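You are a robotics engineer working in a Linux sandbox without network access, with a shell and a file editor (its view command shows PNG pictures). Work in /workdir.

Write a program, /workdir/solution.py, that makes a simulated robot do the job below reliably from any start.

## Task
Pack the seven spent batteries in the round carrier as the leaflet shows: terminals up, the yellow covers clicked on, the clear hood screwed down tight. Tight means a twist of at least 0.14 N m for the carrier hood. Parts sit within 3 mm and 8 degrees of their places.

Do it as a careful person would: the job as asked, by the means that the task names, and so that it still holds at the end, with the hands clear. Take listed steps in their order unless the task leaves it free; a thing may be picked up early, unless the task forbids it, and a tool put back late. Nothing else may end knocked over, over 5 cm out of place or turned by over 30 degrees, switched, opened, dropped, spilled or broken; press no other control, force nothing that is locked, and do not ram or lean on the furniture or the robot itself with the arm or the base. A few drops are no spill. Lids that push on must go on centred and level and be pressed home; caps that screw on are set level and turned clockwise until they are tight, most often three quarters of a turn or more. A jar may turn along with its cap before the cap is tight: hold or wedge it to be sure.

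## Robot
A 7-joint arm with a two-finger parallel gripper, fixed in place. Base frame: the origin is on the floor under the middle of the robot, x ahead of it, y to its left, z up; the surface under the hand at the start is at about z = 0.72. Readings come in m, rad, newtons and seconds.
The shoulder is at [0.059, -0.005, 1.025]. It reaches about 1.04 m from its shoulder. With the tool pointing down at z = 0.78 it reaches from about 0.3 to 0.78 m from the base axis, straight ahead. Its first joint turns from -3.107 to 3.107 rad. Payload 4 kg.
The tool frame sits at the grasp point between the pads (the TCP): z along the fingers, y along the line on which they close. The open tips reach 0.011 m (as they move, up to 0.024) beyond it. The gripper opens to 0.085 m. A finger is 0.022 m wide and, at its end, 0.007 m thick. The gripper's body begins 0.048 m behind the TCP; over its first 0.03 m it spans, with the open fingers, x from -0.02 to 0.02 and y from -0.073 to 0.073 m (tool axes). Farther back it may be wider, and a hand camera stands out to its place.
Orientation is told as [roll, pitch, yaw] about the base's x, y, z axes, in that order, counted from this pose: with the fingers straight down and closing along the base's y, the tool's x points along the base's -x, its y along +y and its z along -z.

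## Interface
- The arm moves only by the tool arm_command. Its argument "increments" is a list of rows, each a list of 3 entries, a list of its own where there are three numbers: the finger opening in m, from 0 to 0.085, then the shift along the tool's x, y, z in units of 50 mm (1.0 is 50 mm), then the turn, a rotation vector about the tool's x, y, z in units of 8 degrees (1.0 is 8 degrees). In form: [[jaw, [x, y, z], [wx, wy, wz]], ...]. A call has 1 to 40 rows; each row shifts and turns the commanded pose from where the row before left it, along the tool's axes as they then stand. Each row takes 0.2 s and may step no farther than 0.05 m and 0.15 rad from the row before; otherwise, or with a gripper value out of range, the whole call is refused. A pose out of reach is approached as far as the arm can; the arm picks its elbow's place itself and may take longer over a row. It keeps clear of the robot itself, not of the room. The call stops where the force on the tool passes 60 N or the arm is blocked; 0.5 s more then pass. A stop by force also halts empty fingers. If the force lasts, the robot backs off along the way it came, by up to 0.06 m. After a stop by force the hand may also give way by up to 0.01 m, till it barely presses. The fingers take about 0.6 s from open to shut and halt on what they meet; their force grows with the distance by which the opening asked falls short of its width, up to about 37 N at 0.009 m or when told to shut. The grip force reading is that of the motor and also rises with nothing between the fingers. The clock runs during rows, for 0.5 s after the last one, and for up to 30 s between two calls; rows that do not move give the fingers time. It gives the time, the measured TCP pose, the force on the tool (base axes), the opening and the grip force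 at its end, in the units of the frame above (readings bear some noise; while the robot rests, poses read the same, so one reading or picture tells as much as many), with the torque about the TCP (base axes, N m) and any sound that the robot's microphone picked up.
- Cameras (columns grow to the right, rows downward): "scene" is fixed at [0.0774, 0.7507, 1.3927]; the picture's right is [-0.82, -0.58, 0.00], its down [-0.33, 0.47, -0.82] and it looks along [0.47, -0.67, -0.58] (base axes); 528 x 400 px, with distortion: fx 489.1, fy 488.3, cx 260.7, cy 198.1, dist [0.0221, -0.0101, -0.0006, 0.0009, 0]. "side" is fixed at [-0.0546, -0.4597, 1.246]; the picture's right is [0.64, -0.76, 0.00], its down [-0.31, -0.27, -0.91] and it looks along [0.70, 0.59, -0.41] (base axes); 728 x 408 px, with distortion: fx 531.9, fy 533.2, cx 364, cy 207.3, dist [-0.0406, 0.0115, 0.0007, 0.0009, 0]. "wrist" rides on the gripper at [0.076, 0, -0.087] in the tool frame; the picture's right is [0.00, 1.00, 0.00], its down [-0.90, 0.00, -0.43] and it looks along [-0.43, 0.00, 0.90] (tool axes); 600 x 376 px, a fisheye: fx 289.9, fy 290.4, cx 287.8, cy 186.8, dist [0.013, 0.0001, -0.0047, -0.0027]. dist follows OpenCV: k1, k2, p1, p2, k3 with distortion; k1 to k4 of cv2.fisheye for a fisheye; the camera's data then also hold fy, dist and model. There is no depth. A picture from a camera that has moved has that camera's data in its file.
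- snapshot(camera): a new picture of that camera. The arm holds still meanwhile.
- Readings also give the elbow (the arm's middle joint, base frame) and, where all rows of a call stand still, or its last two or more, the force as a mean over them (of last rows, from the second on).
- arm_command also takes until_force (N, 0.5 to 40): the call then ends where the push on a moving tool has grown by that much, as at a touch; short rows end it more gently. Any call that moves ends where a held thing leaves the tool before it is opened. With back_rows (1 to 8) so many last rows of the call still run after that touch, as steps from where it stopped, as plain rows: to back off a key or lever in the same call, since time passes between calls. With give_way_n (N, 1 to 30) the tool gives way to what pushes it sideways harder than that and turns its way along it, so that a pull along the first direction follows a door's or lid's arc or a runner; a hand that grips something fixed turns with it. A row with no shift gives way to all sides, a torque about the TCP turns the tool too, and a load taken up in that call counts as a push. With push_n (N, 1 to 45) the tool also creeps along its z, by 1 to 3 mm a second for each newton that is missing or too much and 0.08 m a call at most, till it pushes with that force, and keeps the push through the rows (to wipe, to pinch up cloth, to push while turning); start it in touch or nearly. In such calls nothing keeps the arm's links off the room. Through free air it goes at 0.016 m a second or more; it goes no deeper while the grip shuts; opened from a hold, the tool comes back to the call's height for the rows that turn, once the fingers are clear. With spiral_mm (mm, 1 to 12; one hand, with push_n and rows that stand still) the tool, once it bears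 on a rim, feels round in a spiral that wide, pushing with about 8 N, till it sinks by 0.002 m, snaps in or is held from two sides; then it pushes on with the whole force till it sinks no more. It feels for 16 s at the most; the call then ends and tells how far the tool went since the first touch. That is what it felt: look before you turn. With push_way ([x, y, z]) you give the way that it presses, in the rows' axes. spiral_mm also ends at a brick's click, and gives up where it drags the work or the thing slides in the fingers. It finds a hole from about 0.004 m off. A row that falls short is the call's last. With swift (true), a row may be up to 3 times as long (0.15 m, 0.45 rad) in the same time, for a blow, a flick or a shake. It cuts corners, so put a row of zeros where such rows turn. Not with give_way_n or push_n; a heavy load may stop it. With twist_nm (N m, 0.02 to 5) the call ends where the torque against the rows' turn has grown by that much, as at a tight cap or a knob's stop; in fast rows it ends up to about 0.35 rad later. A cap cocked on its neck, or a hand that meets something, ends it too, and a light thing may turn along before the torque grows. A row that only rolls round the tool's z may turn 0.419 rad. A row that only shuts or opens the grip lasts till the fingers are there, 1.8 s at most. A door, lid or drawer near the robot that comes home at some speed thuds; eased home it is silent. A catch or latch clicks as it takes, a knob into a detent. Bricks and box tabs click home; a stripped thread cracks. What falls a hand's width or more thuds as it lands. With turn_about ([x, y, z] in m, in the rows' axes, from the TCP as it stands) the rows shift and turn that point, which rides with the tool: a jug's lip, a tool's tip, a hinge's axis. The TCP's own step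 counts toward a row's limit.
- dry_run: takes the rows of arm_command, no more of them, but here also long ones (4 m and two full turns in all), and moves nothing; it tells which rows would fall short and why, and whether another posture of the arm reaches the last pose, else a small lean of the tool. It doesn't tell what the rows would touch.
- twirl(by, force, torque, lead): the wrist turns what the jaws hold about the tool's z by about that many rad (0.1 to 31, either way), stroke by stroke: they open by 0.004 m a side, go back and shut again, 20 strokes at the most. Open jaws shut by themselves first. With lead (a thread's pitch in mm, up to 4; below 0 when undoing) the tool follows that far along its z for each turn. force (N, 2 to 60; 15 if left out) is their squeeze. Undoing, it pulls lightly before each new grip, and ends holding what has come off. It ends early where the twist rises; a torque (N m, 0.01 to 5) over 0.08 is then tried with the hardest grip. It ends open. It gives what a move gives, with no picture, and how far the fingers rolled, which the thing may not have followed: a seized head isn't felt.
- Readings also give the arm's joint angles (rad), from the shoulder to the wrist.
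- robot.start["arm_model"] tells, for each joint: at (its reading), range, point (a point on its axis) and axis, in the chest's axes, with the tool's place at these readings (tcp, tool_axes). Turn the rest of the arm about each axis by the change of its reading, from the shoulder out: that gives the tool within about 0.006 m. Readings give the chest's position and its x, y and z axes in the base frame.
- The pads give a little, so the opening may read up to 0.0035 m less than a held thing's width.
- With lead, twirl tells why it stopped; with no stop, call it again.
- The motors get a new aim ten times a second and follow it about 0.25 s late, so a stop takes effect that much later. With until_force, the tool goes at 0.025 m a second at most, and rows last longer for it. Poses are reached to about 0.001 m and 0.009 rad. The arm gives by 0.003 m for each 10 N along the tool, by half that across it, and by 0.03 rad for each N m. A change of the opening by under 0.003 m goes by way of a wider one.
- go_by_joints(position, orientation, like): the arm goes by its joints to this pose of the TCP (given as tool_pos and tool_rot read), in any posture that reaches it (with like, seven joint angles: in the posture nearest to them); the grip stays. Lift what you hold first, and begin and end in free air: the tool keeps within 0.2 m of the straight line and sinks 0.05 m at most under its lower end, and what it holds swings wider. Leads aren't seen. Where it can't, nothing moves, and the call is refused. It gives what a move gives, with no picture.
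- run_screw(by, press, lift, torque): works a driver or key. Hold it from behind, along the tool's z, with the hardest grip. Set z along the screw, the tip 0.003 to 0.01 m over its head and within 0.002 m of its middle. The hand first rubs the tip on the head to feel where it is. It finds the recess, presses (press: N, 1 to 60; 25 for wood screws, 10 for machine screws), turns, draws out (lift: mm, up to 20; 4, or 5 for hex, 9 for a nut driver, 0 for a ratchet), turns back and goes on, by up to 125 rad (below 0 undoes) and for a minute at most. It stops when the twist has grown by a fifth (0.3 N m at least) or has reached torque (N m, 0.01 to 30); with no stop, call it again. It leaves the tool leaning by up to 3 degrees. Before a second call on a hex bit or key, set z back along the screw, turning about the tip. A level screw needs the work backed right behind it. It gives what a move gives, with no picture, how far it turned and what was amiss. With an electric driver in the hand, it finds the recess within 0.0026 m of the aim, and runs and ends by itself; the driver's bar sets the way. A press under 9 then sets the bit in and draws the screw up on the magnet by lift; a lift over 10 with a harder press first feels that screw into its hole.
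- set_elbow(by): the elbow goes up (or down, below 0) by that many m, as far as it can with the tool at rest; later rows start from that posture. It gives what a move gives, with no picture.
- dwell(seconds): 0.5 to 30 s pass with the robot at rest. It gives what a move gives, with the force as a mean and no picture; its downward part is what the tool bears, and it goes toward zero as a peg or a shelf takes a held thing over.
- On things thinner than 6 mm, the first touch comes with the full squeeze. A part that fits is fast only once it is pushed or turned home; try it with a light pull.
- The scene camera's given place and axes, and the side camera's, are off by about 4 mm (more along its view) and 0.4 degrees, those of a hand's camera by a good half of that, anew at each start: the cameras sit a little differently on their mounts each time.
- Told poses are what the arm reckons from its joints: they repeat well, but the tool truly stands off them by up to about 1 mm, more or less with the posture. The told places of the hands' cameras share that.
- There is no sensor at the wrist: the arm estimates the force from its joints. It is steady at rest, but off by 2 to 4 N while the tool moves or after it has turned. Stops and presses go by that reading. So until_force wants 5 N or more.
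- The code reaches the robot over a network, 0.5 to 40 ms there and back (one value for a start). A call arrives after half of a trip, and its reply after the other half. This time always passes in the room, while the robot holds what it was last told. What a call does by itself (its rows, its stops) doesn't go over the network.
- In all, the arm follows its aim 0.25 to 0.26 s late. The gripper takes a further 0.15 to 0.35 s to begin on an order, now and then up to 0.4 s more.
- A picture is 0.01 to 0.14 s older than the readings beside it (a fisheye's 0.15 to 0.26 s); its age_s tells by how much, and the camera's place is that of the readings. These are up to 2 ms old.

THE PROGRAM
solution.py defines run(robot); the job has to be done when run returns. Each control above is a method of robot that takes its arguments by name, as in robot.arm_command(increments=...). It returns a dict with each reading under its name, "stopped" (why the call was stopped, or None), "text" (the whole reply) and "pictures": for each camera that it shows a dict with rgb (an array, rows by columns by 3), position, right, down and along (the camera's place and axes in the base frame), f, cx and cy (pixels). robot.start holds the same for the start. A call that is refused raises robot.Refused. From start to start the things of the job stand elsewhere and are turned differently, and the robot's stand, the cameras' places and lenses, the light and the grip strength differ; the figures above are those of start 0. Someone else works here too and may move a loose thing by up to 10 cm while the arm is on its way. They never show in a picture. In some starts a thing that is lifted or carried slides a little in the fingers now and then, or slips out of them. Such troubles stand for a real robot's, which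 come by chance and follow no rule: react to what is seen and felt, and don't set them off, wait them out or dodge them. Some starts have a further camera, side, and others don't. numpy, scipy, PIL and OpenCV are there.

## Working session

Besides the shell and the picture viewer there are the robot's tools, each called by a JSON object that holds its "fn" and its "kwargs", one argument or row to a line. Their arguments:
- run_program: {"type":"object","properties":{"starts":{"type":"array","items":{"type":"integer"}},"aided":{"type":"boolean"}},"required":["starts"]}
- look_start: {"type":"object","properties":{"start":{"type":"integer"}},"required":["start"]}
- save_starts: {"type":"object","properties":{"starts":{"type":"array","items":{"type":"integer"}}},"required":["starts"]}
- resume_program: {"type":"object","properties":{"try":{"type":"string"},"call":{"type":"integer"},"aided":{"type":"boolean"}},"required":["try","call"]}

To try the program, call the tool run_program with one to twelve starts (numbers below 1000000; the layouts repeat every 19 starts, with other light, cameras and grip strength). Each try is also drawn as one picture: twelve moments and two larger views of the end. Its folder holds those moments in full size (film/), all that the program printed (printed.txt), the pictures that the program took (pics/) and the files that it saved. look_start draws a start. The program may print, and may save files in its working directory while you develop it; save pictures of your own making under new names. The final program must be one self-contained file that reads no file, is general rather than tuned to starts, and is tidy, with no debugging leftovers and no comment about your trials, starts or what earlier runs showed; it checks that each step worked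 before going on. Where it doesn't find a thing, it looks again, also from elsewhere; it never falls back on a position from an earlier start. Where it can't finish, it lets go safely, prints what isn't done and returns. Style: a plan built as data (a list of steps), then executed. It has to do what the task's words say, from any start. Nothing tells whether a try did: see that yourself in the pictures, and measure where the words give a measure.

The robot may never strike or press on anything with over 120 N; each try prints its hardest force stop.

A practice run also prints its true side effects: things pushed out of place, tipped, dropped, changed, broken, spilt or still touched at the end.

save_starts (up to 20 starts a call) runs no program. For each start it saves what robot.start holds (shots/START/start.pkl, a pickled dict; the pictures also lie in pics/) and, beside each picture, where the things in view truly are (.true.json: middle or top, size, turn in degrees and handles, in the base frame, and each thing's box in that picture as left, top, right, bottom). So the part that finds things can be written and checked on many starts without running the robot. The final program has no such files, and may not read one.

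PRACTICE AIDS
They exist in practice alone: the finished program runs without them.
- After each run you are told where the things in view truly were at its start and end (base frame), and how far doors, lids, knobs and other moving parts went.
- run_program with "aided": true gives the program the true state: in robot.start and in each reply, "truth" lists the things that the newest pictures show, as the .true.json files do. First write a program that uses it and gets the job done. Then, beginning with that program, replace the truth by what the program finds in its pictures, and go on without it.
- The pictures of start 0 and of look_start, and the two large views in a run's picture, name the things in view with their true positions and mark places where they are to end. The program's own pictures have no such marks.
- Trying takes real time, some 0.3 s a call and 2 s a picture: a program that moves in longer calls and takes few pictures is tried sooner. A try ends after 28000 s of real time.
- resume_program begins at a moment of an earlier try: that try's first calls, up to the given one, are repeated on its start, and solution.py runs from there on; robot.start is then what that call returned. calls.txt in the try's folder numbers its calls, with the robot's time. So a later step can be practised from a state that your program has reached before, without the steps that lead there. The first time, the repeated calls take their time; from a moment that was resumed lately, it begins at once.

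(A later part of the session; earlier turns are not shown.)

```bash
cd /workdir; cat dev/m1_solids.py; cat dev/base.py; cat dev/fitc.py; cat dev/mk.sh
```

```text
# ---------------------------------------------------------------- solids and the hand


class Solid:
    """A box, or a cylinder about z, given by the pose of its middle and its full size."""

    def __init__(self, frame, size, round_=False):
        self.frame, self.half, self.round = frame, np.asarray(size, float) / 2, round_

    def distance(self, points):
        local = np.abs((points - self.frame[:3, 3]) @ self.frame[:3, :3])
        over = local - self.half
        if self.round:
            over = np.stack([np.hypot(local[..., 0], local[..., 1]) - self.half[0], over[..., 2]], -1)
        return np.linalg.norm(np.maximum(over, 0), axis=-1) + np.minimum(over.max(-1), 0)

    def surface(self, spacing):
        axes = [np.linspace(-h, h, int(np.ceil(2 * h / spacing)) + 1) for h in self.half]
        points = grid(*axes)
        points = points[(np.abs(points) > self.half - 1e-9).any(1)]
        if self.round:
            radius = np.linalg.norm(points[:, :2], axis=1, keepdims=True) + 1e-12
            points[:, :2] *= np.abs(points[:, :2]).max(1, keepdims=True) / radius
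        return apply(self.frame, points)


def box(x, y, z, round_=False, frame=np.eye(4)):
    """The solid that spans the given ranges of a frame."""
    spans = np.array([x, y, z], float)
    return Solid(frame @ pose(spans.mean(1)), np.abs(spans[:, 1] - spans[:, 0]), round_)


def tip_reach(opening):
    """How far the finger tips stand beyond the TCP; the fingers swing on links as they close."""
    return np.sqrt(0.0575 ** 2 - (opening / 2 - 0.0057) ** 2) - 0.033


def finger_solids(opening):
    tip, inner = tip_reach(opening), opening / 2
    sections = [
        (0.011, (inner, inner + 0.0075), (tip - 0.030, tip)),
        (0.0135, (inner, inner + 0.014), (tip - 0.042, tip - 0.030)),
        (0.0195, (inner - 0.002, inner + 0.031), (tip - 0.060, tip - 0.042)),
        (0.0195, (0.005, max(inner + 0.031, 0.063)), (-0.095, tip - 0.060)),
    ]
    return [box((-half, half), side * np.array(y), z) for half, y, z in sections for side in (1, -1)]


HAND_BODY = [
    box((-0.038, 0.038), (-0.043, 0.043), (-0.15, -0.070)),
    box((-0.047, 0.047), (-0.047, 0.047), (-0.35, -0.15), round_=True),
    box((0.040, 0.085), (-0.047, 0.047), (-0.185, -0.145)),
    Solid(pose((0.083, 0, -0.101), spin(1, -0.445)), (0.046, 0.046, 0.034)),
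]
HAND_BODY_POINTS = np.vstack([solid.surface(0.016) for solid in HAND_BODY])


def hand_points(opening):
    """Points on the hand's surface, in the tool frame."""
    solids = finger_solids(opening)
    return np.vstack([s.surface(0.006) for s in solids[:4]] + [s.surface(0.013) for s in solids[4:]]
                     + [HAND_BODY_POINTS])


def clearance(points, frames, solids, enough=0.03):
    """For each frame, how far the points that ride on it stay from the solids, up to enough."""
    cloud = apply(frames, points).astype(np.float32)
    nearest = np.full(cloud.shape[:-1], enough, np.float32)
    for solid in solids:
        extent = np.abs(solid.frame[:3, :3]) @ solid.half + enough
        near = cloud[..., 2] < solid.frame[2, 3] + extent[2]
        for axis in (0, 1):
            near &= np.abs(cloud[..., axis] - solid.frame[axis, 3]) < extent[axis]
        if near.any():
            nearest[near] = np.minimum(nearest[near], solid.distance(cloud[near]))
    return nearest.min(-1)


def part_solids(kind, frame):
    if kind != "hood":
        return [Solid(frame, SIZE[kind], kind in ROUND)]
    radius, _, top = np.array(SIZE[kind]) / 2
    knob = KNOB_FLATS / 2
    return [box((-radius, radius), (-radius, radius), (-top, top - KNOB_HEIGHT), True, frame),
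            box((-knob, knob), (-knob, knob), (top - KNOB_HEIGHT, top), True, frame)]


def socket_frame(index):
    """A socket's floor in the carrier's frame, with x pointing outwards."""
    rotation = spin(2, 2 * np.pi * index / len(SOCKETS))
    return pose(rotation[:, 0] * SOCKET_RING + FLOOR_Z * UP, rotation)


def carrier_solids(frame):
    solids = [box((-DISC_RADIUS, DISC_RADIUS), (-DISC_RADIUS, DISC_RADIUS), (0, FLOOR_Z), True, frame),
              box((-0.005, 0.005), (-0.005, 0.005), (0, POST_Z), True, frame)]
    for index, kind in enumerate(SOCKETS):
        x, y = SOCKET_INNER[kind][0] + SOCKET_WALL, SOCKET_INNER[kind][-1] + SOCKET_WALL
        solids.append(box((-x, x), (-y, y), (0, RIM_Z - FLOOR_Z), kind in ROUND, frame @ socket_frame(index)))
    return solids


def leaflet_solid(board):
    sheet = board @ pose((LEAFLET_FOOT, 0, -BOARD[2]), spin(1, LEAFLET_LEAN))
    return box((0, 0.02), (-LEAFLET_HALF_WIDTH, LEAFLET_HALF_WIDTH), (0, LEAFLET_LENGTH), frame=sheet)


def bench_solids(board):
    """The bench, the board, the leaflet and all that lies behind it; board is its top's middle."""
    x, y, thickness = BOARD[0] / 2, BOARD[1] / 2, BOARD[2]
    return [box((BENCH_FRONT, 1), (-2, 2), (-0.1, -thickness), frame=board),
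            box((-x, x), (-y, y), (-0.1, 0), frame=board),
            box((LEAFLET_BACK, 1), (-2, 2), (-0.1, 0.28), frame=board),
            leaflet_solid(board)]


# ---------------------------------------------------------------- the arm's postures


class Kinematics:
    """The arm as ball joint, elbow and ball joint: close enough to choose postures and paths."""

    SWIVELS = np.radians([0, -12, 12, -25, 25, -40, 40])

    def __init__(self, start):
        model = start["arm_model"]
        points = np.array(model["point"] + [model["tcp"]]) + start["chest position"]
        self.shoulder = np.array([points[0, 0], points[0, 1], points[1, 2]])
        self.links = np.linalg.norm(np.diff(points[1::2], axis=0), axis=1)
        self.low, self.high = np.array(model["range"]).T

    def forward(self, q):
        upper = spin(2, q[..., 0]) @ spin(1, q[..., 1])
        fore = upper @ spin(2, -q[..., 2]) @ spin(1, q[..., 3])
        hand = fore @ spin(2, -q[..., 4]) @ spin(1, q[..., 5]) @ spin(2, np.pi - q[..., 6])
        position = self.shoulder + sum(length * link[..., 2] for length, link in zip(self.links, (upper, fore, hand)))
        return pose(position, hand)

    def postures(self, tools):
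        """All postures (n, k, 7) for n tool poses, and how awkward each is (inf: it is none)."""
        a, b, c = self.links
        axis = (tools[:, :3, 3] - c * tools[:, :3, 2] - self.shoulder)[:, None]
        span = np.linalg.norm(axis, axis=-1, keepdims=True)
        axis = axis / span
        side = unit(np.cross(UP, axis))
        out = np.cross(axis, side) * np.cos(self.SWIVELS)[:, None] + side * np.sin(self.SWIVELS)[:, None]
        lift = np.arccos(np.clip((a * a + span ** 2 - b * b) / (2 * a * span), -1, 1))
        upper = axis * np.cos(lift) + out * np.sin(lift)
        fore = unit(axis * span - a * upper)
        ahead = np.where((upper * axis)[..., :2].sum(-1) < 0, -1.0, 1.0)
        q1 = np.arctan2(ahead * upper[..., 1], ahead * upper[..., 0])
        q2 = ahead * np.arccos(upper[..., 2])
        frame = spin(2, q1) @ spin(1, q2)
        fore = np.einsum("...ji,...j->...i", frame, fore)
        q3, q4 = -np.arctan2(fore[..., 1], fore[..., 0]), np.arccos(np.clip(fore[..., 2], -1, 1))
        frame = frame @ spin(2, -q3) @ spin(1, q4)
        wrist = np.swapaxes(frame, -1, -2) @ tools[:, None, :3, :3] @ spin(2, np.pi)
        q5 = -np.arctan2(wrist[..., 1, 2], wrist[..., 0, 2])
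        q6 = np.arccos(np.clip(wrist[..., 2, 2], -1, 1))
        q7 = -np.arctan2(wrist[..., 2, 1], -wrist[..., 2, 0])
        q = np.concatenate([np.stack([q1, q2, q3, q4, q5, q6, q7], -1),
                            np.stack([q1, q2, q3, q4, wrap(q5 + np.pi), -q6, wrap(q7 + np.pi)], -1)], 1)
        room = np.minimum(q - self.low, self.high - q)
        awkward = (np.tile(np.abs(self.SWIVELS), 2) + 0.3 * np.abs(q[..., 2]) + 0.5 * np.abs(q[..., 4])
                   + 3 * np.maximum(0.45 - room, 0).sum(-1) + 2 * np.maximum(0.3 - np.abs(q[..., 5]), 0))
        return q, np.where((room.min(-1) > 0.12) & (span[..., 0] < a + b - 0.007), awkward, np.inf)

    def best(self, tools, near=None):
        """The handiest posture for each tool pose and its cost, with the way from near counted."""
        q, cost = self.postures(tools)
        if near is not None:
            cost = cost + 0.3 * np.abs(q - near).max(-1)
        choice = np.arange(len(q)), cost.argmin(1)
        return q[choice], cost[choice]
import numpy as np, pickle, time, cv2
from scipy.spatial.transform import Rotation as Rot
from scipy.optimize import least_squares
R0=np.diag([-1.,1,-1]); UP=np.array([0,0,1.])
def rmat(rpy): return Rot.from_euler('xyz',rpy).as_matrix()@R0
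def rpy(R): return Rot.from_matrix(R@R0).as_euler('xyz')
def rv(v): return Rot.from_rotvec(v).as_matrix()
def logr(R): return Rot.from_matrix(R).as_rotvec()
def down(h,pitch=0.,roll=0.):
    x=np.array([np.cos(h),np.sin(h),0]); z=-UP
    return np.column_stack([x,np.cross(z,x),z])@rv([0,pitch,0])@rv([roll,0,0])
class Kin:
    def __init__(s,start):
        m=start['arm_model']; c=np.array(start['chest position'])
        s.q0=np.array(m['at']); s.lim=np.array(m['range']); s.pt=np.array(m['point'])+c; s.ax=np.array(m['axis']); s.ax/=np.linalg.norm(s.ax,axis=1)[:,None]
        s.tcp=np.array(m['tcp'])+c; s.R=np.array(m['tool_axes']).T
    def fk(s,q):
        R=np.eye(3);t=np.zeros(3);P=[];A=[]
        for i in range(7):
            P.append(R@s.pt[i]+t);A.append(R@s.ax[i])
            Ri=rv(s.ax[i]*(q[i]-s.q0[i])); t=t+R@(s.pt[i]-Ri@s.pt[i]); R=R@Ri
        return R@s.tcp+t,R@s.R,np.array(P),np.array(A)
    def ik(s,p,R,q3=0.):
        az=np.arctan2(p[1],p[0]-0.06); h=np.arctan2(R[1,1],R[0,1])+np.pi/2
        q=np.array([az,0.8,q3,1.2,0,1.1,(h-az+np.pi)%(2*np.pi)-np.pi])
        for it in range(60):
            pp,RR,P,A=s.fk(q); e=np.r_[p-pp,0.3*logr(R@RR.T)]
            if np.linalg.norm(e)<1e-5: break
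            J=np.vstack([np.cross(A,pp-P).T,0.3*A.T]); J[:,2]=0
            d=J.T@np.linalg.solve(J@J.T+1e-5*np.eye(6),e); q=q+d*min(1,0.4/np.abs(d).max())
        return (q+np.pi)%(2*np.pi)-np.pi,np.linalg.norm(e)
class A:
    def __init__(s,r):
        s.r=r; s.k=Kin(r.start if 'arm_model' in r.start else AM); s.jaw=0.085; s.shots=[]; s.take(r.start)
    def take(s,o,tag=None):
        s.o=o; s.p=np.array(o['tool_pos']); s.R=rmat(o['tool_rot']); s.q=np.array(o['joint angles'])
        if tag and (not tag.startswith(('go','up','joints','fine')) or o['stopped'] or 'heard' in o):
            extra=[l for l in o['text'].split('\n') if not l.startswith(('t:','tool_','wrist_','grip_w','finger_f','joint','elbow','chest'))]
            print(f"{tag} t={o['t']} p={o['tool_pos']} r={o['tool_rot']} F={o['wrist_force']} T={o['wrist_torque']} w={o['grip_width']} ff={o['finger_force']}",*[e[:70] for e in extra])
        return o
    def rows(s,p,R,step=0.04,rot=None):
        p=np.array(p,float); r=logr(s.R.T@R) if rot is None else rot
        n=int(max(1,np.ceil(np.linalg.norm(p-s.p)/step),np.ceil(np.linalg.norm(r)/0.14)))
        rows=[];Rc=s.R.copy()
        for i in range(n):
            rows.append([s.jaw,(Rc.T@(p-s.p)/n/0.05).tolist(),(r/n/np.radians(8)).tolist()]); Rc=Rc@rv(r/n)
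        return rows
    def go(s,p,R=None,jaw=None,step=0.04,rot=None,tag='go',still=0,**k):
        if jaw is not None: s.jaw=jaw
        if R is None: R=s.R
        return s.take(s.r.arm_command(increments=s.rows(p,R,step,rot)+[[s.jaw,[0,0,0],[0,0,0]]]*still,**k),tag+str(np.round(p,4).tolist()))
    def fine(s,p,R,n=2):
        for i in range(n): s.go(p,R,tag='fine')
    def grip(s,w,n=1,**k):
        s.jaw=w; return s.take(s.r.arm_command(increments=[[w,[0,0,0],[0,0,0]]]*n,**k),f'grip {w}')
    def joints(s,p,R,q3=0.):
        q,e=s.k.ik(np.array(p),R,q3)
        return s.take(s.r.go_by_joints(position=list(map(float,p)),orientation=rpy(R).tolist(),like=q.tolist()),'joints'+str(np.round(p,4).tolist()))
    def snap(s,cam='wrist'):
        o=s.r.snapshot(camera=cam); d=dict(o['pictures'][cam]); d.update(cam=cam,truth=o.get('truth'),p=s.p,R=s.R,q=s.q,w=s.o['grip_width']); s.shots.append(d); return d
    def truth(s,name): return [t for t in s.o['truth'] if t['name']==name]
    def save(s): pickle.dump(s.shots,open('shots.pkl','wb'))
from base import *
import sys
from scipy.ndimage import map_coordinates
def cam(s,corr=np.zeros(6)):
    Rc=np.column_stack([s['right'],s['down'],s['along']]); u,_,vt=np.linalg.svd(Rc); Rc=u@vt
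    return np.array(s['position'])+Rc@corr[:3], Rc@rv(corr[3:6])
def proj(s,P,corr=np.zeros(6)):
    c,Rc=cam(s,corr); X=(P-c)@Rc; r=np.hypot(X[...,0],X[...,1])+1e-12; th=np.arctan2(r,X[...,2]); k=s['dist']
    d=th*(1+k[0]*th**2+k[1]*th**4+k[2]*th**6+k[3]*th**8)/r
    return np.stack([s['f']*d*X[...,0]+s['cx'],s['fy']*d*X[...,1]+s['cy']],-1)
KIND='LBMBLBM'
def model(g):
    rad,zr,Li,Lo,Mi,Mo,ai,ao,bi,bo,Rd,zd=g[:12]
    P=[];N=[]
    for i,k in enumerate(KIND):
        a=2*np.pi*i/7; e=np.array([np.cos(a),np.sin(a),0]); f=np.array([-np.sin(a),np.cos(a),0]); c=rad*e+[0,0,zr]
        if len(g)>12: c=c+g[12+3*i]*e+g[13+3*i]*f+g[14+3*i]*UP
        if k!='B':
            t=np.arange(24)*2*np.pi/24; n=np.outer(np.cos(t),e)+np.outer(np.sin(t),f)
            ri,ro=(Li,Lo) if k=='L' else (Mi,Mo)
            P+=[c+ri*n,c+ro*n]; N+=[n,-n]
        else:
            for (u,v,hi,ho,l) in [(e,f,ai,ao,0.007),(f,e,bi,bo,0.011)]:
                t=np.linspace(-l,l,6)[:,None]
                for sg in (1,-1):
                    P+=[c+sg*hi*u+t*v,c+sg*ho*u+t*v]; N+=[np.tile(sg*u,(6,1)),np.tile(-sg*u,(6,1))]
    t=np.arange(60)*2*np.pi/60; n=np.column_stack([np.cos(t),np.sin(t),0*t]); P.append(Rd*n+[0,0,zd]); N.append(n)
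    return np.vstack(P),np.vstack(N)
def place(P,pose): return P@rv([0,0,pose[3]]).T+pose[:3]
def search(s,P,N,corr,rng):
    uv=proj(s,P,corr); T=np.cross(N,UP); t=proj(s,P+1e-4*T,corr)-uv; t/=np.linalg.norm(t,axis=1)[:,None]
    n=np.column_stack([-t[:,1],t[:,0]]); sg=np.sign(((proj(s,P+1e-4*N,corr)-uv)*n).sum(1)); n*=sg[:,None]
    o=np.arange(-rng-1,rng+1.01,0.25); q=uv[:,None]+o[None,:,None]*n[:,None]
    im=(s['rgb'][...,0]/255.)**2.2
    pr=sum(map_coordinates(im,[q[...,1]+k*t[:,1:2],q[...,0]+k*t[:,0:1]],order=3) for k in (-1,0,1))/3 if 0 else sum(map_coordinates(s['rgb'][...,0].astype(float),[q[...,1]+k*t[:,1:2],q[...,0]+k*t[:,0:1]],order=3) for k in (-1,0,1))/3
    gr=pr[:,4:]-pr[:,:-4]; oo=o[2:-2]; j=gr[:,1:-1].argmax(1)+1; i=np.arange(len(j))
    a,b,c=gr[i,j-1],gr[i,j],gr[i,j+1]; ok=(b>=a)&(b>=c)&(b>10)
    d=oo[j]+0.25*0.5*(a-c)/np.minimum(a-2*b+c,-1e-6)
    return uv+d[:,None]*n,n,ok
if __name__=='__main__':
    S=[s for s in pickle.load(open('../runs/004_start1/shots.pkl','rb')) if s['cam']=='wrist']; S=S[:12]+S[13:14]
    g=np.array([0.058,0.026,0.0175,0.0205,0.014,0.017,0.014,0.017,0.01,0.013,0.088,0.008]); pose=np.array([0.585,0.08,0.729,0]); corr=np.zeros(6)
    dv=np.zeros((len(S),6)); g=np.r_[g,np.zeros(21)]
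    for it,rng in enumerate([5,4,3,2,2,1.5,1.5]):
        P,N=model(g); M=[search(s,place(P,pose),N@rv([0,0,pose[3]]).T,corr+dv[i],rng) for i,s in enumerate(S)]
        free=it>=4
        for s,m in zip(S,M):
            c=cam(s)[0]; Pw=place(P,pose); m[2][-60:]&=((c-Pw[-60:])*N[-60:]).sum(1)<0
        def un(x): return x[:33],np.r_[x[33:35],0.729,x[35]],x[36:42],x[42:].reshape(-1,6)
        def f(x):
            g,pose,corr,dv=un(x); P=place(model(g)[0],pose)
            return np.concatenate([((proj(s,P,corr+dv[i])-m[0])*m[1]).sum(1)[m[2]] for i,(s,m) in enumerate(zip(S,M))]+[corr/([0.003]*3+[0.005]*3)*0.3,(dv/np.array([0.0005]*3+[0.002]*3)).ravel()*(1 if free else 100),g[12:]/0.001*(1 if free else 100)])
        r=least_squares(f,np.r_[g,pose[:2],pose[3],corr,dv.ravel()],loss='soft_l1',f_scale=0.3,x_scale=0.001,max_nfev=6)
        g,pose,corr,dv=un(r.x); print(it,np.median(abs(r.fun)).round(3),(g[:12]*1000).round(2),pose.round(4),(corr*1000).round(2))
    print((dv*1000).round(2)); print((g[12:].reshape(7,3)*1000).round(2))
    out=[]
    for i in (1,8):
        s=S[i]; im=cv2.resize(s['rgb'][:,:,::-1],None,fx=4,fy=4,interpolation=cv2.INTER_CUBIC)
        for u in proj(s,place(model(g)[0],pose),corr+dv[i]): cv2.circle(im,tuple(((u+0.5)*4-0.5).round().astype(int).tolist()),1,(0,255,0),-1)
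        for z in (0.008,0.085,0.1): cv2.circle(im,tuple((proj(s,place(np.array([[0,0,z]]),pose),corr+dv[i])[0]*4+1.5).astype(int).tolist()),2,(255,0,255),-1)
        out.append(im[100:1200,700:1650][::-1,::-1])
    cv2.imwrite('../v/a.png',np.hstack(out))
#!/bin/bash
cd /workdir/dev; cat "$@" > ../solution.py
```

```bash
cd /workdir; cat show.py; python3 show.py | head -150; cat shots/0/pics/*wrist.true.json | head -80
```

```text
import pickle, json, numpy as np, cv2
ims=[];imw=[]
for s in range(19):
    d=pickle.load(open(f'shots/{s}/start.pkl','rb'))
    print('START',s,d['tool_pos'],d['tool_rot'],list(d['pictures']),d['arm_model']['point'][1],d['chest position'][2], [ (c,p['f'],np.round(p['position'],2).tolist()) for c,p in d['pictures'].items()])
    seen={}
    for c in d['pictures']:
        for t in json.load(open(f'shots/{s}/pics/000_{c}.true.json'))['things']:
            if 'size' not in t:
                if s==1: print('  ??',t)
                continue
            seen[(t['name'],tuple(t['centre']))]=t
    for k in sorted(seen):
        t=seen[k]; print('  ',t['name'][:14],*t['centre'],'|',t['yaw'],t['tilt'],t['foot_top_z'][0], *( [t['size']] if t['name'] not in ('block battery','large battery','medium battery','terminal cover','carrier hood') else []))
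START 0 [0.4845, -0.2461, 1.0635] [0.0, 0.0, 0.0] ['scene', 'wrist', 'side'] [0.0591, -0.0053, 0.0] 1.0246 [('scene', 489.1, [0.08, 0.75, 1.39]), ('wrist', 289.9, [0.41, -0.25, 1.15]), ('side', 531.9, [-0.05, -0.46, 1.25])]
   block battery 0.511 0.117 0.744 | -174.0 0 0.72
   block battery 0.557 -0.193 0.744 | 67.0 0 0.72
   block battery 0.736 -0.108 0.753 | 89.0 0 0.729
   carrier hood 0.595 0.421 0.779 | -165.0 0 0.729
   large battery 0.536 -0.015 0.76 | 144.0 0 0.729
   large battery 0.62 0.035 0.76 | -174.0 0 0.729
   medium battery 0.601 -0.161 0.745 | 98.0 0 0.72
   medium battery 0.65 -0.088 0.754 | 54.0 0 0.729
   terminal cover 0.525 -0.078 0.735 | 27.0 26 0.72
   terminal cover 0.527 -0.137 0.732 | 167.0 25 0.72
   terminal cover 0.757 -0.178 0.728 | -64.0 0 0.72
START 1 [0.5318, -0.1129, 0.9712] [0.0, -0.002, 0.0] ['scene', 'wrist', 'side'] [0.0612, -0.0052, 0.0] 1.0249 [('scene', 461.6, [0.08, 0.7, 1.41]), ('wrist', 289.9, [0.46, -0.11, 1.06]), ('side', 531.9, [0.0, -0.58, 1.26])]
  ?? {'name': 'plain carton top front flap', 'centre': [0.95, -0.114, 0.944], 'handles': [[0.951, -0.114, 0.969]], 'moves': 'turns', 'axis': [0.28, 0.96, 0.0], 'pivot': [0.949, -0.114, 0.907], 'now': 2.0, 'shut_open': [90.0, 0.0], 'box': [105, 46, 157, 81]}
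  ?? {'name': 'plain carton top front flap', 'centre': [0.95, -0.114, 0.944], 'handles': [[0.951, -0.114, 0.969]], 'moves': 'turns', 'axis': [0.28, 0.96, 0.0], 'pivot': [0.949, -0.114, 0.907], 'now': 2.0, 'shut_open': [90.0, 0.0]}
  ?? {'name': 'plain carton top front flap', 'centre': [0.95, -0.114, 0.944], 'handles': [[0.951, -0.114, 0.969]], 'moves': 'turns', 'axis': [0.28, 0.96, 0.0], 'pivot': [0.949, -0.114, 0.907], 'now': 2.0, 'shut_open': [90.0, 0.0], 'box': [517, 99, 575, 153]}
   battery board 0.585 0.08 0.724 | -90.0 0 0.72 [0.61, 0.21, 0.009]
   battery carrie 0.585 0.08 0.779 | -90.0 0 0.729 [0.176, 0.176, 0.1]
   block battery 0.517 -0.246 0.744 | -15.0 0 0.72
   block battery 0.522 0.227 0.753 | 2.0 0 0.729
   block battery 0.585 -0.126 0.753 | -91.0 0 0.729
   carrier hood 0.57 0.384 0.779 | -76.0 0 0.729
   large battery 0.535 -0.1 0.76 | 36.0 0 0.729
   large battery 0.779 -0.197 0.751 | 134.0 0 0.72
   leaflet 0.8 0.08 0.853 | -90.0 0 0.72 [0.42, 0.193, 0.265]
   medium battery 0.624 -0.043 0.754 | 74.0 0 0.729
   medium battery 0.672 -0.208 0.754 | 61.0 0 0.729
   plain carton 0.949 -0.114 0.816 | -106.0 0 0.725 [0.146, 0.003, 0.182]
   terminal cover 0.472 -0.163 0.735 | -50.0 22 0.72
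   terminal cover 0.604 -0.302 0.728 | 136.0 0 0.72
   terminal cover 0.739 -0.253 0.728 | -168.0 0 0.72
START 2 [0.4322, -0.3084, 1.0295] [0.0, 0.0, 0.0] ['scene', 'wrist', 'side'] [0.0575, -0.0048, 0.0] 1.0248 [('scene', 476.5, [0.39, -0.73, 1.36]), ('wrist', 289.9, [0.36, -0.31, 1.12]), ('side', 531.9, [0.04, 0.71, 1.09])]
   block battery 0.561 0.015 0.744 | -37.0 0 0.72
   block battery 0.564 -0.259 0.744 | 103.0 0 0.72
   block battery 0.782 -0.262 0.733 | -7.0 90 0.72
   carrier hood 0.685 0.288 0.779 | -90.0 0 0.729
   large battery 0.691 -0.119 0.76 | -26.0 0 0.729
   large battery 0.763 -0.054 0.76 | 8.0 0 0.729
   medium battery 0.565 0.189 0.745 | 123.0 0 0.72
   medium battery 0.768 -0.316 0.745 | -62.0 0 0.72
   terminal cover 0.564 -0.161 0.733 | -62.0 30 0.72
   terminal cover 0.614 -0.249 0.728 | -144.0 0 0.72
   terminal cover 0.658 -0.323 0.728 | -24.0 0 0.72
START 3 [0.378, 0.3745, 1.0098] [0.0, 0.0, 0.0] ['scene', 'wrist', 'side'] [0.0641, -0.0035, 0.0] 1.0248 [('scene', 491.6, [0.17, -0.54, 1.37]), ('wrist', 289.9, [0.3, 0.37, 1.1]), ('side', 531.9, [-0.33, -1.24, 1.17])]
   battery board 0.585 0.18 0.724 | -90.0 0 0.72 [0.61, 0.21, 0.009]
   battery carrie 0.585 0.18 0.779 | -90.0 0 0.729 [0.176, 0.176, 0.1]
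   block battery 0.475 -0.141 0.744 | -6.0 0 0.72
   block battery 0.562 -0.172 0.744 | 96.0 0 0.72
   block battery 0.747 -0.074 0.744 | 158.0 0 0.72
   carrier hood 0.579 0.409 0.779 | 8.0 0 0.729
   large battery 0.457 0.224 0.751 | 4.0 0 0.72
   large battery 0.669 -0.014 0.76 | 168.0 0 0.729
   medium battery 0.454 -0.024 0.745 | 68.0 0 0.72
   medium battery 0.817 -0.123 0.745 | 111.0 0 0.72
   terminal cover 0.546 -0.074 0.737 | -76.0 0 0.729
   terminal cover 0.633 -0.18 0.728 | 16.0 0 0.72
   terminal cover 0.649 0.044 0.737 | -30.0 0 0.729
START 4 [0.5096, -0.1873, 0.9783] [0.0, 0.002, 0.0] ['scene', 'wrist', 'side'] [0.0602, -0.0054, 0.0] 1.0248 [('scene', 458.4, [0.22, 0.56, 1.49]), ('wrist', 289.9, [0.43, -0.19, 1.07]), ('side', 531.9, [0.09, -0.56, 1.26])]
   battery board 0.685 0.08 0.724 | -90.0 0 0.72 [0.61, 0.21, 0.009]
   battery carrie 0.685 0.08 0.779 | -90.0 0 0.729 [0.176, 0.176, 0.1]
   block battery 0.671 -0.316 0.744 | -123.0 0 0.72
   block battery 0.735 -0.307 0.744 | -161.0 0 0.72
   block battery 0.814 -0.28 0.744 | -127.0 0 0.72
   carrier hood 0.643 0.317 0.779 | 81.0 0 0.729
   large battery 0.56 0.008 0.751 | -91.0 0 0.72
   large battery 0.765 -0.09 0.76 | -100.0 0 0.729
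   medium battery 0.566 -0.213 0.745 | -98.0 0 0.72
   medium battery 0.595 -0.159 0.754 | -133.0 0 0.729
   terminal cover 0.581 -0.09 0.737 | -120.0 0 0.729
   terminal cover 0.679 -0.124 0.737 | 113.0 0 0.729
   terminal cover 0.898 -0.19 0.728 | 32.0 0 0.72
START 5 [0.4874, -0.2408, 0.9927] [0.0, 0.0, 0.0] ['scene', 'wrist', 'side'] [0.059, -0.0053, 0.0] 1.0249 [('scene', 538.8, [-0.28, 1.29, 1.79]), ('wrist', 289.9, [0.41, -0.24, 1.08]), ('side', 531.9, [-0.01, -0.61, 1.07])]
   block battery 0.455 -0.085 0.744 | 85.0 0 0.72
   block battery 0.505 -0.237 0.744 | -95.0 0 0.72
   block battery 0.635 -0.016 0.753 | -157.0 0 0.729
   carrier hood 0.56 0.407 0.779 | 140.0 0 0.729
   large battery 0.574 0.009 0.76 | -87.0 0 0.729
   large battery 0.597 -0.08 0.76 | 77.0 0 0.729
   medium battery 0.513 -0.016 0.754 | 147.0 0 0.729
   medium battery 0.625 -0.267 0.745 | -167.0 0 0.72
   terminal cover 0.561 -0.228 0.728 | 118.0 0 0.72
   terminal cover 0.616 -0.208 0.728 | 122.0 0 0.72
   terminal cover 0.684 -0.153 0.737 | 28.0 0 0.729
START 6 [0.4554, -0.0679, 1.0555] [0.002, -0.002, -0.002] ['scene', 'wrist', 'side'] [0.0648, 0.0025, 0.0] 1.0247 [('scene', 520.8, [0.15, -0.56, 1.42]), ('wrist', 289.9, [0.38, -0.07, 1.14]), ('side', 531.9, [0.26, 0.81, 1.18])]
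   battery board 0.635 0.08 0.724 | -90.0 0 0.72 [0.61, 0.21, 0.009]
   battery carrie 0.635 0.08 0.779 | -90.0 0 0.729 [0.176, 0.176, 0.1]
   block battery 0.509 -0.21 0.744 | 156.0 0 0.72
   block battery 0.532 -0.042 0.753 | -123.0 0 0.729
   block battery 0.789 -0.227 0.744 | -113.0 0 0.72
   carrier hood 0.61 0.299 0.779 | -169.0 0 0.729
   large battery 0.669 -0.162 0.76 | 60.0 0 0.729
   large battery 0.702 -0.268 0.736 | 180.0 90 0.713
   medium battery 0.564 -0.247 0.745 | 41.0 0 0.72
   medium battery 0.589 -0.318 0.745 | 138.0 0 0.72
   terminal cover 0.622 -0.231 0.735 | 26.0 27 0.72
   terminal cover 0.649 -0.105 0.737 | 101.0 0 0.729
   terminal cover 0.667 -0.324 0.728 | 141.0 0 0.72
START 7 [0.4497, -0.3051, 1.0622] [0.0, 0.0, -0.001] ['scene', 'wrist', 'side'] [0.0578, -0.0049, 0.0] 1.025 [('scene', 375.2, [0.18, 0.51, 1.58]), ('wrist', 289.9, [0.37, -0.31, 1.15]), ('side', 531.9, [0.09, -0.63, 1.15])]
   block battery 0.514 0.075 0.744 | -60.0 0 0.72
   block battery 0.644 -0.198 0.744 | -81.0 0 0.72
   block battery 0.713 -0.133 0.753 | 39.0 0 0.729
   carrier hood 0.597 0.351 0.779 | 62.0 0 0.729
   large battery 0.633 -0.115 0.76 | 34.0 0 0.729
   large battery 0.782 -0.223 0.751 | 87.0 0 0.72
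   medium battery 0.545 -0.239 0.745 | -78.0 0 0.72
   medium battery 0.617 -0.257 0.745 | 11.0 0 0.72
   terminal cover 0.563 -0.076 0.737 | 116.0 0 0.729
   terminal cover 0.686 0.0 0.737 | 128.0 0 0.729
   terminal cover 0.699 -0.071 0.737 | 34.0 0 0.729
START 8 [0.4227, 0.1831, 0.9902] [0.0, 0.0, 0.002] ['scene', 'wrist', 'side'] [0.06, -0.0054, 0.0] 1.0248 [('scene', 538.8, [0.41, -0.48, 1.38]), ('wrist', 289.9, [0.35, 0.18, 1.08]), ('side', 531.9, [0.54, -1.32, 1.3])]
   battery board 0.357 0.258 0.724 | -45.0 0 0.72 [0.61, 0.21, 0.009]
   battery carrie 0.357 0.258 0.779 | -45.0 0 0.729 [0.176, 0.176, 0.1]
   block battery 0.414 0.028 0.744 | -61.0 0 0.72
   block battery 0.539 0.179 0.753 | -82.0 0 0.729
   block battery 0.659 0.186 0.744 | 16.0 0 0.72
   carrier hood 0.142 0.469 0.779 | 63.0 0 0.729
   large battery 0.571 0.142 0.76 | -145.0 0 0.729
   large battery 0.697 0.235 0.751 | 140.0 0 0.72
   leaflet 0.517 0.418 0.853 | -45.0 0 0.72 [0.42, 0.193, 0.265]
   medium battery 0.468 0.043 0.754 | -136.0 0 0.729
   medium battery 0.581 -0.003 0.733 | -134.0 90 0.715
   plain carton 0.751 0.379 0.816 | -61.0 0 0.725 [0.146, 0.003, 0.182]
   terminal cover 0.179 0.308 0.737 | 47.0 0 0.729
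   terminal cover 0.484 0.152 0.737 | 94.0 0 0.729
   terminal cover 0.542 0.082 0.737 | -95.0 0 0.729
START 9 [0.3194, 0.3679, 1.0128] [0.002, 0.0, 0.0] ['scene', 'wrist', 'side'] [0.0642, -0.0033, 0.0] 1.0249 [('scene', 488.7, [0.16, -0.38, 1.53]), ('wrist', 289.9, [0.24, 0.37, 1.1]), ('side', 531.9, [0.06, 0.89, 1.1])]
   battery board 0.585 0.18 0.724 | -90.0 0 0.72 [0.61, 0.21, 0.009]
   battery carrie 0.585 0.18 0.779 | -90.0 0 0.729 [0.176, 0.176, 0.1]
   block battery 0.614 -0.149 0.744 | 136.0 0 0.72
   block battery 0.654 -0.104 0.753 | 127.0 0 0.729
   block battery 0.698 -0.19 0.744 | 173.0 0 0.72
   carrier hood 0.527 0.427 0.779 | 42.0 6 0.719
   large battery 0.46 -0.023 0.751 | 148.0 0 0.72
   large battery 0.584 -0.061 0.76 | 64.0 0 0.729
   medium battery 0.645 -0.042 0.754 | 136.0 0 0.729
   medium battery 0.777 -0.121 0.745 | 153.0 0 0.72
   terminal cover 0.461 0.04 0.728 | -60.0 0 0.72
   terminal cover 0.516 -0.228 0.728 | -16.0 0 0.72
   terminal cover 0.617 0.052 0.737 | -159.0 0 0.729
START 10 [0.4103, -0.295, 1.034] [0.0, 0.0, 0.0] ['scene', 'wrist', 'side'] [0.0572, -0.0046, 0.0] 1.0248 [('scene', 448.9, [0.25, 0.74, 1.42]), ('wrist', 289.9, [0.33, -0.29, 1.12]), ('side', 531.9, [0.23, -0.71, 1.06])]
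   block battery 0.591 -0.282 0.744 | 71.0 0 0.72
   block battery 0.623 -0.104 0.753 | -11.0 0 0.729
   block battery 0.747 -0.275 0.744 | 121.0 0 0.72
   carrier hood 0.649 0.372 0.779 | -65.0 0 0.729
   large battery 0.677 -0.077 0.76 | -150.0 0 0.729
   large battery 0.848 -0.147 0.736 | 94.0 90 0.717
   medium battery 0.645 -0.234 0.745 | 76.0 0 0.72
   medium battery 0.771 -0.085 0.754 | 78.0 0 0.729
   terminal cover 0.563 0.014 0.732 | -122.0 28 0.72
   terminal cover 0.564 -0.078 0.728 | -107.0 0 0.72
{"time_s": 0.0, "things": [{"name": "large battery", "centre": [0.536, -0.015, 0.76], "size": [0.033, 0.033, 0.062], "yaw": 144.0, "tilt": 0, "foot_top_z": [0.729, 0.79], "box": [420, 135, 456, 168]}, {"name": "block battery", "centre": [0.557, -0.193, 0.744], "size": [0.026, 0.018, 0.048], "yaw": 67.0, "tilt": 0, "foot_top_z": [0.72, 0.768], "box": [312, 146, 335, 171]}, {"name": "medium battery", "centre": [0.601, -0.161, 0.745], "size": [0.026, 0.026, 0.05], "yaw": 98.0, "tilt": 0, "foot_top_z": [0.72, 0.77], "box": [331, 171, 353, 200]}, {"name": "block battery", "centre": [0.511, 0.117, 0.744], "size": [0.026, 0.018, 0.048], "yaw": -174.0, "tilt": 0, "foot_top_z": [0.72, 0.768], "box": [484, 126, 510, 150]}, {"name": "large battery", "centre": [0.62, 0.035, 0.76], "size": [0.033, 0.033, 0.062], "yaw": -174.0, "tilt": 0, "foot_top_z": [0.729, 0.79], "box": [436, 183, 469, 216]}, {"name": "block battery", "centre": [0.736, -0.108, 0.753], "size": [0.026, 0.018, 0.048], "yaw": 89.0, "tilt": 0, "foot_top_z": [0.729, 0.777], "box": [355, 243, 376, 266]}, {"name": "medium battery", "centre": [0.65, -0.088, 0.754], "size": [0.026, 0.026, 0.05], "yaw": 54.0, "tilt": 0, "foot_top_z": [0.729, 0.779], "box": [373, 200, 395, 228]}, {"name": "terminal cover", "centre": [0.757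, -0.178, 0.728], "size": [0.031, 0.022, 0.016], "yaw": -64.0, "tilt": 0, "foot_top_z": [0.72, 0.736], "box": [314, 248, 335, 266]}, {"name": "terminal cover", "centre": [0.525, -0.078, 0.735], "size": [0.031, 0.022, 0.016], "yaw": 27.0, "tilt": 26, "foot_top_z": [0.72, 0.751], "box": [385, 125, 408, 151]}, {"name": "terminal cover", "centre": [0.527, -0.137, 0.732], "size": [0.031, 0.022, 0.016], "yaw": 167.0, "tilt": 25, "foot_top_z": [0.72, 0.744], "box": [348, 125, 371, 150]}, {"name": "carrier hood", "centre": [0.595, 0.421, 0.779], "size": [0.169, 0.169, 0.1], "yaw": -165.0, "tilt": 0, "foot_top_z": [0.729, 0.829], "box": [546, 141, 607, 232]}]}Exception ignored on flushing sys.stdout:
BrokenPipeError: [Errno 32] Broken pipe
```

View /workdir/start0/pics/000_scene.png

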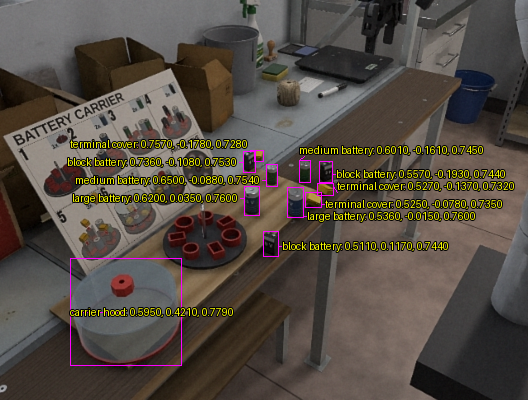

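```bash
cd /workdir
python3 show.py > v/layouts.txt; sed -n 151,300p v/layouts.txt | grep -v "board\|leaflet\|carton" | cut -c1-70; python3 - <<'E'
import pickle,cv2,numpy as np
for r in ['004_start1','005_start1','006_start0','007_start0']:
    S=pickle.load(open(f'runs/{r}/shots.pkl','rb')); print(r,len(S),[ (s['cam'][0],np.round(s['p'],2).tolist()) for s in S][:30])
print(S[0].keys()); print({k:v for k,v in S[0].items() if k not in('rgb','truth')})
E
```

```text
   terminal cover 0.672 -0.167 0.737 | 140.0 0 0.729
START 11 [0.4137, 0.0974, 1.0775] [0.0, 0.0, 0.0] ['scene', 'wrist', '
   battery carrie 0.535 0.13 0.779 | -90.0 0 0.729 [0.176, 0.176, 0.1]
   block battery 0.405 -0.114 0.744 | -5.0 0 0.72
   block battery 0.485 -0.092 0.753 | 98.0 0 0.729
   block battery 0.552 -0.031 0.753 | 93.0 0 0.729
   carrier hood 0.512 0.432 0.779 | -140.0 0 0.729
   large battery 0.588 -0.164 0.76 | -142.0 0 0.729
   large battery 0.76 -0.13 0.751 | -15.0 0 0.72
   medium battery 0.411 -0.174 0.745 | 35.0 0 0.72
   medium battery 0.529 -0.25 0.745 | -69.0 0 0.72
   terminal cover 0.458 0.0 0.737 | -19.0 0 0.729
   terminal cover 0.487 -0.194 0.731 | 172.0 90 0.72
   terminal cover 0.658 -0.23 0.728 | -154.0 0 0.72
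START 12 [0.4985, -0.0293, 1.0061] [0.0, 0.0, -0.002] ['scene', 'wrist
   battery carrie 0.685 0.13 0.779 | -90.0 0 0.729 [0.176, 0.176, 0.1]
   block battery 0.602 -0.004 0.753 | 151.0 0 0.729
   block battery 0.694 -0.127 0.753 | 89.0 0 0.729
   block battery 0.807 -0.181 0.744 | 109.0 0 0.72
   carrier hood 0.623 0.401 0.777 | -125.0 5 0.718
   large battery 0.634 -0.269 0.751 | -167.0 0 0.72
   large battery 0.718 -0.227 0.736 | -179.0 90 0.717
   medium battery 0.553 0.025 0.745 | 82.0 0 0.72
   medium battery 0.758 -0.061 0.754 | 5.0 0 0.729
   terminal cover 0.563 -0.193 0.728 | -15.0 0 0.72
   terminal cover 0.608 -0.102 0.737 | 41.0 0 0.729
   terminal cover 0.684 0.0 0.737 | 135.0 0 0.729
START 13 [0.3357, 0.321, 1.0311] [-0.002, -0.002, 0.004] ['scene', 'wr
   battery carrie 0.585 0.18 0.779 | -90.0 0 0.729 [0.176, 0.176, 0.1]
   block battery 0.463 0.007 0.744 | -55.0 0 0.72
   block battery 0.567 -0.107 0.753 | -41.0 0 0.729
   block battery 0.774 -0.113 0.744 | 73.0 0 0.72
   carrier hood 0.569 0.468 0.779 | -112.0 0 0.729
   large battery 0.565 0.051 0.76 | 105.0 0 0.729
   large battery 0.624 -0.085 0.76 | 54.0 0 0.729
   medium battery 0.47 -0.14 0.745 | 121.0 0 0.72
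   medium battery 0.59 -0.219 0.745 | -17.0 0 0.72
   terminal cover 0.497 0.301 0.737 | 39.0 0 0.729
   terminal cover 0.549 -0.05 0.737 | -78.0 0 0.729
   terminal cover 0.726 -0.185 0.728 | 109.0 0 0.72
START 14 [0.4528, -0.1154, 1.0358] [0.0, 0.0, -0.002] ['scene', 'wrist
   block battery 0.556 0.039 0.753 | 53.0 0 0.729
   block battery 0.624 -0.065 0.753 | -111.0 0 0.729
   block battery 0.778 -0.044 0.733 | 171.0 90 0.72
   carrier hood 0.585 0.471 0.779 | -137.0 0 0.729
   large battery 0.677 -0.014 0.76 | 100.0 0 0.729
   large battery 0.684 -0.073 0.76 | 175.0 0 0.729
   medium battery 0.644 -0.184 0.745 | 37.0 0 0.72
   medium battery 0.698 -0.178 0.745 | -158.0 0 0.72
   terminal cover 0.568 -0.036 0.737 | -40.0 0 0.729
   terminal cover 0.626 0.035 0.737 | -15.0 0 0.729
   terminal cover 0.632 0.105 0.737 | -129.0 0 0.729
START 15 [0.4573, -0.0505, 1.0599] [0.0, -0.002, -0.002] ['scene', 'wr
   battery carrie 0.685 0.03 0.779 | -90.0 0 0.729 [0.176, 0.176, 0.1]
   block battery 0.563 -0.291 0.744 | 24.0 0 0.72
   block battery 0.709 -0.367 0.744 | -119.0 0 0.72
   block battery 0.866 -0.218 0.744 | -104.0 0 0.72
   carrier hood 0.633 0.309 0.777 | 154.0 5 0.717
   large battery 0.68 -0.182 0.76 | -21.0 0 0.729
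   large battery 0.743 -0.213 0.76 | -75.0 0 0.729
   medium battery 0.564 -0.187 0.745 | -177.0 0 0.72
   medium battery 0.616 -0.297 0.745 | -43.0 0 0.72
   terminal cover 0.605 -0.094 0.737 | -123.0 0 0.729
   terminal cover 0.671 -0.093 0.737 | -91.0 0 0.729
   terminal cover 0.715 -0.114 0.737 | -163.0 0 0.729
START 16 [0.3439, -0.2503, 1.0126] [0.0, 0.0, 0.0] ['scene', 'wrist', 
   block battery 0.46 -0.004 0.744 | 88.0 0 0.72
   block battery 0.533 -0.206 0.729 | -167.0 90 0.72
   block battery 0.649 0.011 0.753 | 44.0 0 0.729
   carrier hood 0.562 0.388 0.779 | -91.0 0 0.729
   large battery 0.457 0.202 0.751 | 170.0 0 0.72
   large battery 0.611 -0.256 0.751 | -119.0 0 0.72
   medium battery 0.587 -0.005 0.754 | -90.0 0 0.729
   medium battery 0.768 -0.176 0.745 | 28.0 0 0.72
   terminal cover 0.538 -0.249 0.728 | 174.0 0 0.72
   terminal cover 0.582 -0.139 0.737 | -179.0 0 0.729
   terminal cover 0.767 -0.122 0.728 | 62.0 0 0.72
START 17 [0.533, -0.1054, 1.0275] [-0.002, 0.0, -0.002] ['scene', 'wri
   battery carrie 0.635 0.13 0.779 | -90.0 0 0.729 [0.176, 0.176, 0.1]
   block battery 0.589 -0.026 0.753 | -122.0 0 0.729
   block battery 0.645 0.009 0.753 | 3.0 0 0.729
   block battery 0.705 -0.199 0.744 | -4.0 1 0.72
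   carrier hood 0.613 0.43 0.779 | -119.0 0 0.729
   large battery 0.571 -0.198 0.751 | -64.0 0 0.72
   large battery 0.799 -0.149 0.751 | 33.0 0 0.72
   medium battery 0.568 -0.129 0.754 | 15.0 0 0.729
   medium battery 0.696 -0.086 0.754 | 107.0 0 0.729
   terminal cover 0.51 -0.097 0.728 | -132.0 0 0.72
   terminal cover 0.522 -0.181 0.732 | 99.0 29 0.72
   terminal cover 0.526 0.003 0.736 | -136.0 26 0.72
START 18 [0.4576, -0.1953, 1.0431] [0.0, -0.002, 0.0] ['scene', 'wrist
   battery carrie 0.585 0.08 0.779 | -90.0 0 0.729 [0.176, 0.176, 0.1]
   block battery 0.495 -0.302 0.744 | 44.0 0 0.72
   block battery 0.559 -0.046 0.753 | -114.0 0 0.729
   block battery 0.565 -0.315 0.744 | 18.0 0 0.72
   carrier hood 0.577 0.357 0.779 | 94.0 0 0.729
   large battery 0.66 -0.151 0.76 | -171.0 0 0.729
   large battery 0.667 -0.217 0.76 | -51.0 0 0.729
   medium battery 0.524 -0.262 0.733 | 179.0 90 0.718
   medium battery 0.589 -0.091 0.754 | 79.0 0 0.729
   terminal cover 0.468 -0.188 0.733 | -178.0 21 0.72
   terminal cover 0.605 -0.182 0.737 | 46.0 0 0.729
   terminal cover 0.74 -0.207 0.728 | 161.0 0 0.72
004_start1 18 [('w', [0.58, 0.08, 0.87]), ('w', [0.59, 0.08, 0.87]), ('w', [0.58, 0.09, 0.9]), ('w', [0.56, 0.08, 0.94]), ('w', [0.58, 0.07, 0.9]), ('w', [0.59, 0.08, 0.87]), ('w', [0.58, 0.08, 0.87]), ('w', [0.6, 0.08, 0.86]), ('w', [0.52, 0.11, 0.83]), ('w', [0.56, 0.14, 0.83]), ('w', [0.65, 0.05, 0.87]), ('w', [0.6, 0.07, 0.97]), ('w', [0.6, -0.01, 0.87]), ('w', [0.6, -0.01, 0.87]), ('w', [0.6, -0.01, 0.87]), ('w', [0.6, -0.01, 0.87]), ('s', [0.6, -0.01, 0.87]), ('s', [0.6, -0.01, 0.87])]
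005_start1 28 [('w', [0.53, -0.1, 0.84]), ('w', [0.53, -0.1, 0.78]), ('w', [0.53, -0.1, 0.83]), ('w', [0.53, 0.06, 0.82]), ('w', [0.53, 0.05, 0.79]), ('w', [0.53, 0.06, 0.76]), ('w', [0.53, 0.05, 0.81]), ('w', [0.62, -0.04, 0.84]), ('w', [0.62, -0.04, 0.78]), ('w', [0.62, -0.04, 0.83]), ('w', [0.57, 0.14, 0.81]), ('w', [0.57, 0.14, 0.8]), ('w', [0.57, 0.13, 0.8]), ('w', [0.57, 0.13, 0.86]), ('w', [0.59, -0.13, 0.84]), ('w', [0.58, -0.13, 0.78]), ('w', [0.59, -0.13, 0.83]), ('w', [0.57, 0.02, 0.81]), ('w', [0.57, 0.02, 0.8]), ('w', [0.57, 0.02, 0.8]), ('w', [0.57, 0.02, 0.86]), ('w', [0.6, -0.3, 0.81]), ('w', [0.6, -0.3, 0.75]), ('w', [0.6, -0.3, 0.8]), ('w', [0.58, -0.04, 0.83]), ('w', [0.57, -0.04, 0.82]), ('w', [0.57, -0.03, 0.75]), ('w', [0.57, -0.03, 0.81])]
006_start0 25 [('w', [0.55, 0.0, 1.0]), ('w', [0.54, -0.01, 0.84]), ('w', [0.54, -0.01, 0.78]), ('w', [0.54, -0.02, 0.83]), ('w', [0.58, 0.16, 0.89]), ('w', [0.58, 0.16, 0.82]), ('w', [0.58, 0.16, 0.79]), ('w', [0.58, 0.16, 0.79]), ('w', [0.58, 0.16, 0.84]), ('w', [0.65, -0.09, 0.84]), ('w', [0.65, -0.09, 0.78]), ('w', [0.65, -0.09, 0.83]), ('w', [0.67, 0.14, 0.89]), ('w', [0.67, 0.14, 0.81]), ('w', [0.67, 0.13, 0.8]), ('w', [0.67, 0.14, 0.79]), ('w', [0.67, 0.14, 0.85]), ('w', [0.56, -0.19, 0.83]), ('w', [0.56, -0.19, 0.77]), ('w', [0.56, -0.19, 0.82]), ('w', [0.62, 0.12, 0.89]), ('w', [0.62, 0.12, 0.81]), ('w', [0.62, 0.12, 0.79]), ('w', [0.62, 0.13, 0.79]), ('w', [0.62, 0.12, 0.83])]
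007_start0 17 [('w', [0.62, 0.12, 0.86]), ('w', [0.76, -0.18, 0.8]), ('w', [0.76, -0.18, 0.75]), ('w', [0.75, -0.18, 0.85]), ('w', [0.62, 0.12, 0.89]), ('w', [0.62, 0.12, 0.82]), ('w', [0.62, 0.12, 0.8]), ('w', [0.62, 0.12, 0.8]), ('w', [0.62, 0.12, 0.8]), ('w', [0.62, 0.12, 0.86]), ('w', [0.58, 0.41, 0.9]), ('w', [0.59, 0.42, 0.84]), ('w', [0.58, 0.41, 0.95]), ('w', [0.64, 0.18, 0.95]), ('w', [0.64, 0.18, 0.88]), ('w', [0.64, 0.18, 0.85]), ('s', [0.64, 0.18, 0.85])]
dict_keys(['position', 'right', 'down', 'along', 'f', 'cx', 'cy', 'fy', 'dist', 'model', 'age_s', 'rgb', 'cam', 'truth', 'p', 'R', 'q', 'w'])
{'position': array([0.6057, 0.0509, 0.9473]), 'right': array([-0.9749,  0.2228,  0.001 ]), 'down': array([0.2018, 0.8806, 0.4289]), 'along': array([ 0.0947,  0.4184, -0.9034]), 'f': 289.9, 'cx': 287.8, 'cy': 186.8, 'fy': 290.4, 'dist': array([ 0.013 ,  0.0001, -0.0047, -0.0027]), 'model': 'fisheye', 'age_s': 0.195, 'cam': 'wrist', 'p': array([0.6223, 0.1249, 0.8602]), 'R': array([[-2.21932423e-01, -9.75061948e-01, -4.43865439e-04],
       [-9.75059998e-01,  2.21932867e-01, -1.95012260e-03],
       [ 1.99999867e-03,  1.08420217e-19, -9.99998000e-01]]), 'q': array([ 0.246,  0.792,  0.056,  1.276, -0.044,  1.073, -1.981]), 'w': 0.0304}
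```

```bash
cd /workdir; python3 - <<'E'
import pickle,cv2,numpy as np
S=pickle.load(open('runs/006_start0/shots.pkl','rb'))
T=pickle.load(open('runs/007_start0/shots.pkl','rb'))
ims=[S[0],S[1],S[3],S[17],S[20],T[1],T[3],T[4],T[10]]
im=np.vstack([np.hstack([s['rgb'][::-1,::-1,::-1] for s in ims[i:i+3]]) for i in (0,3,6)])
cv2.imwrite('v/a.png',im)
E
```

```text
(no output)
```

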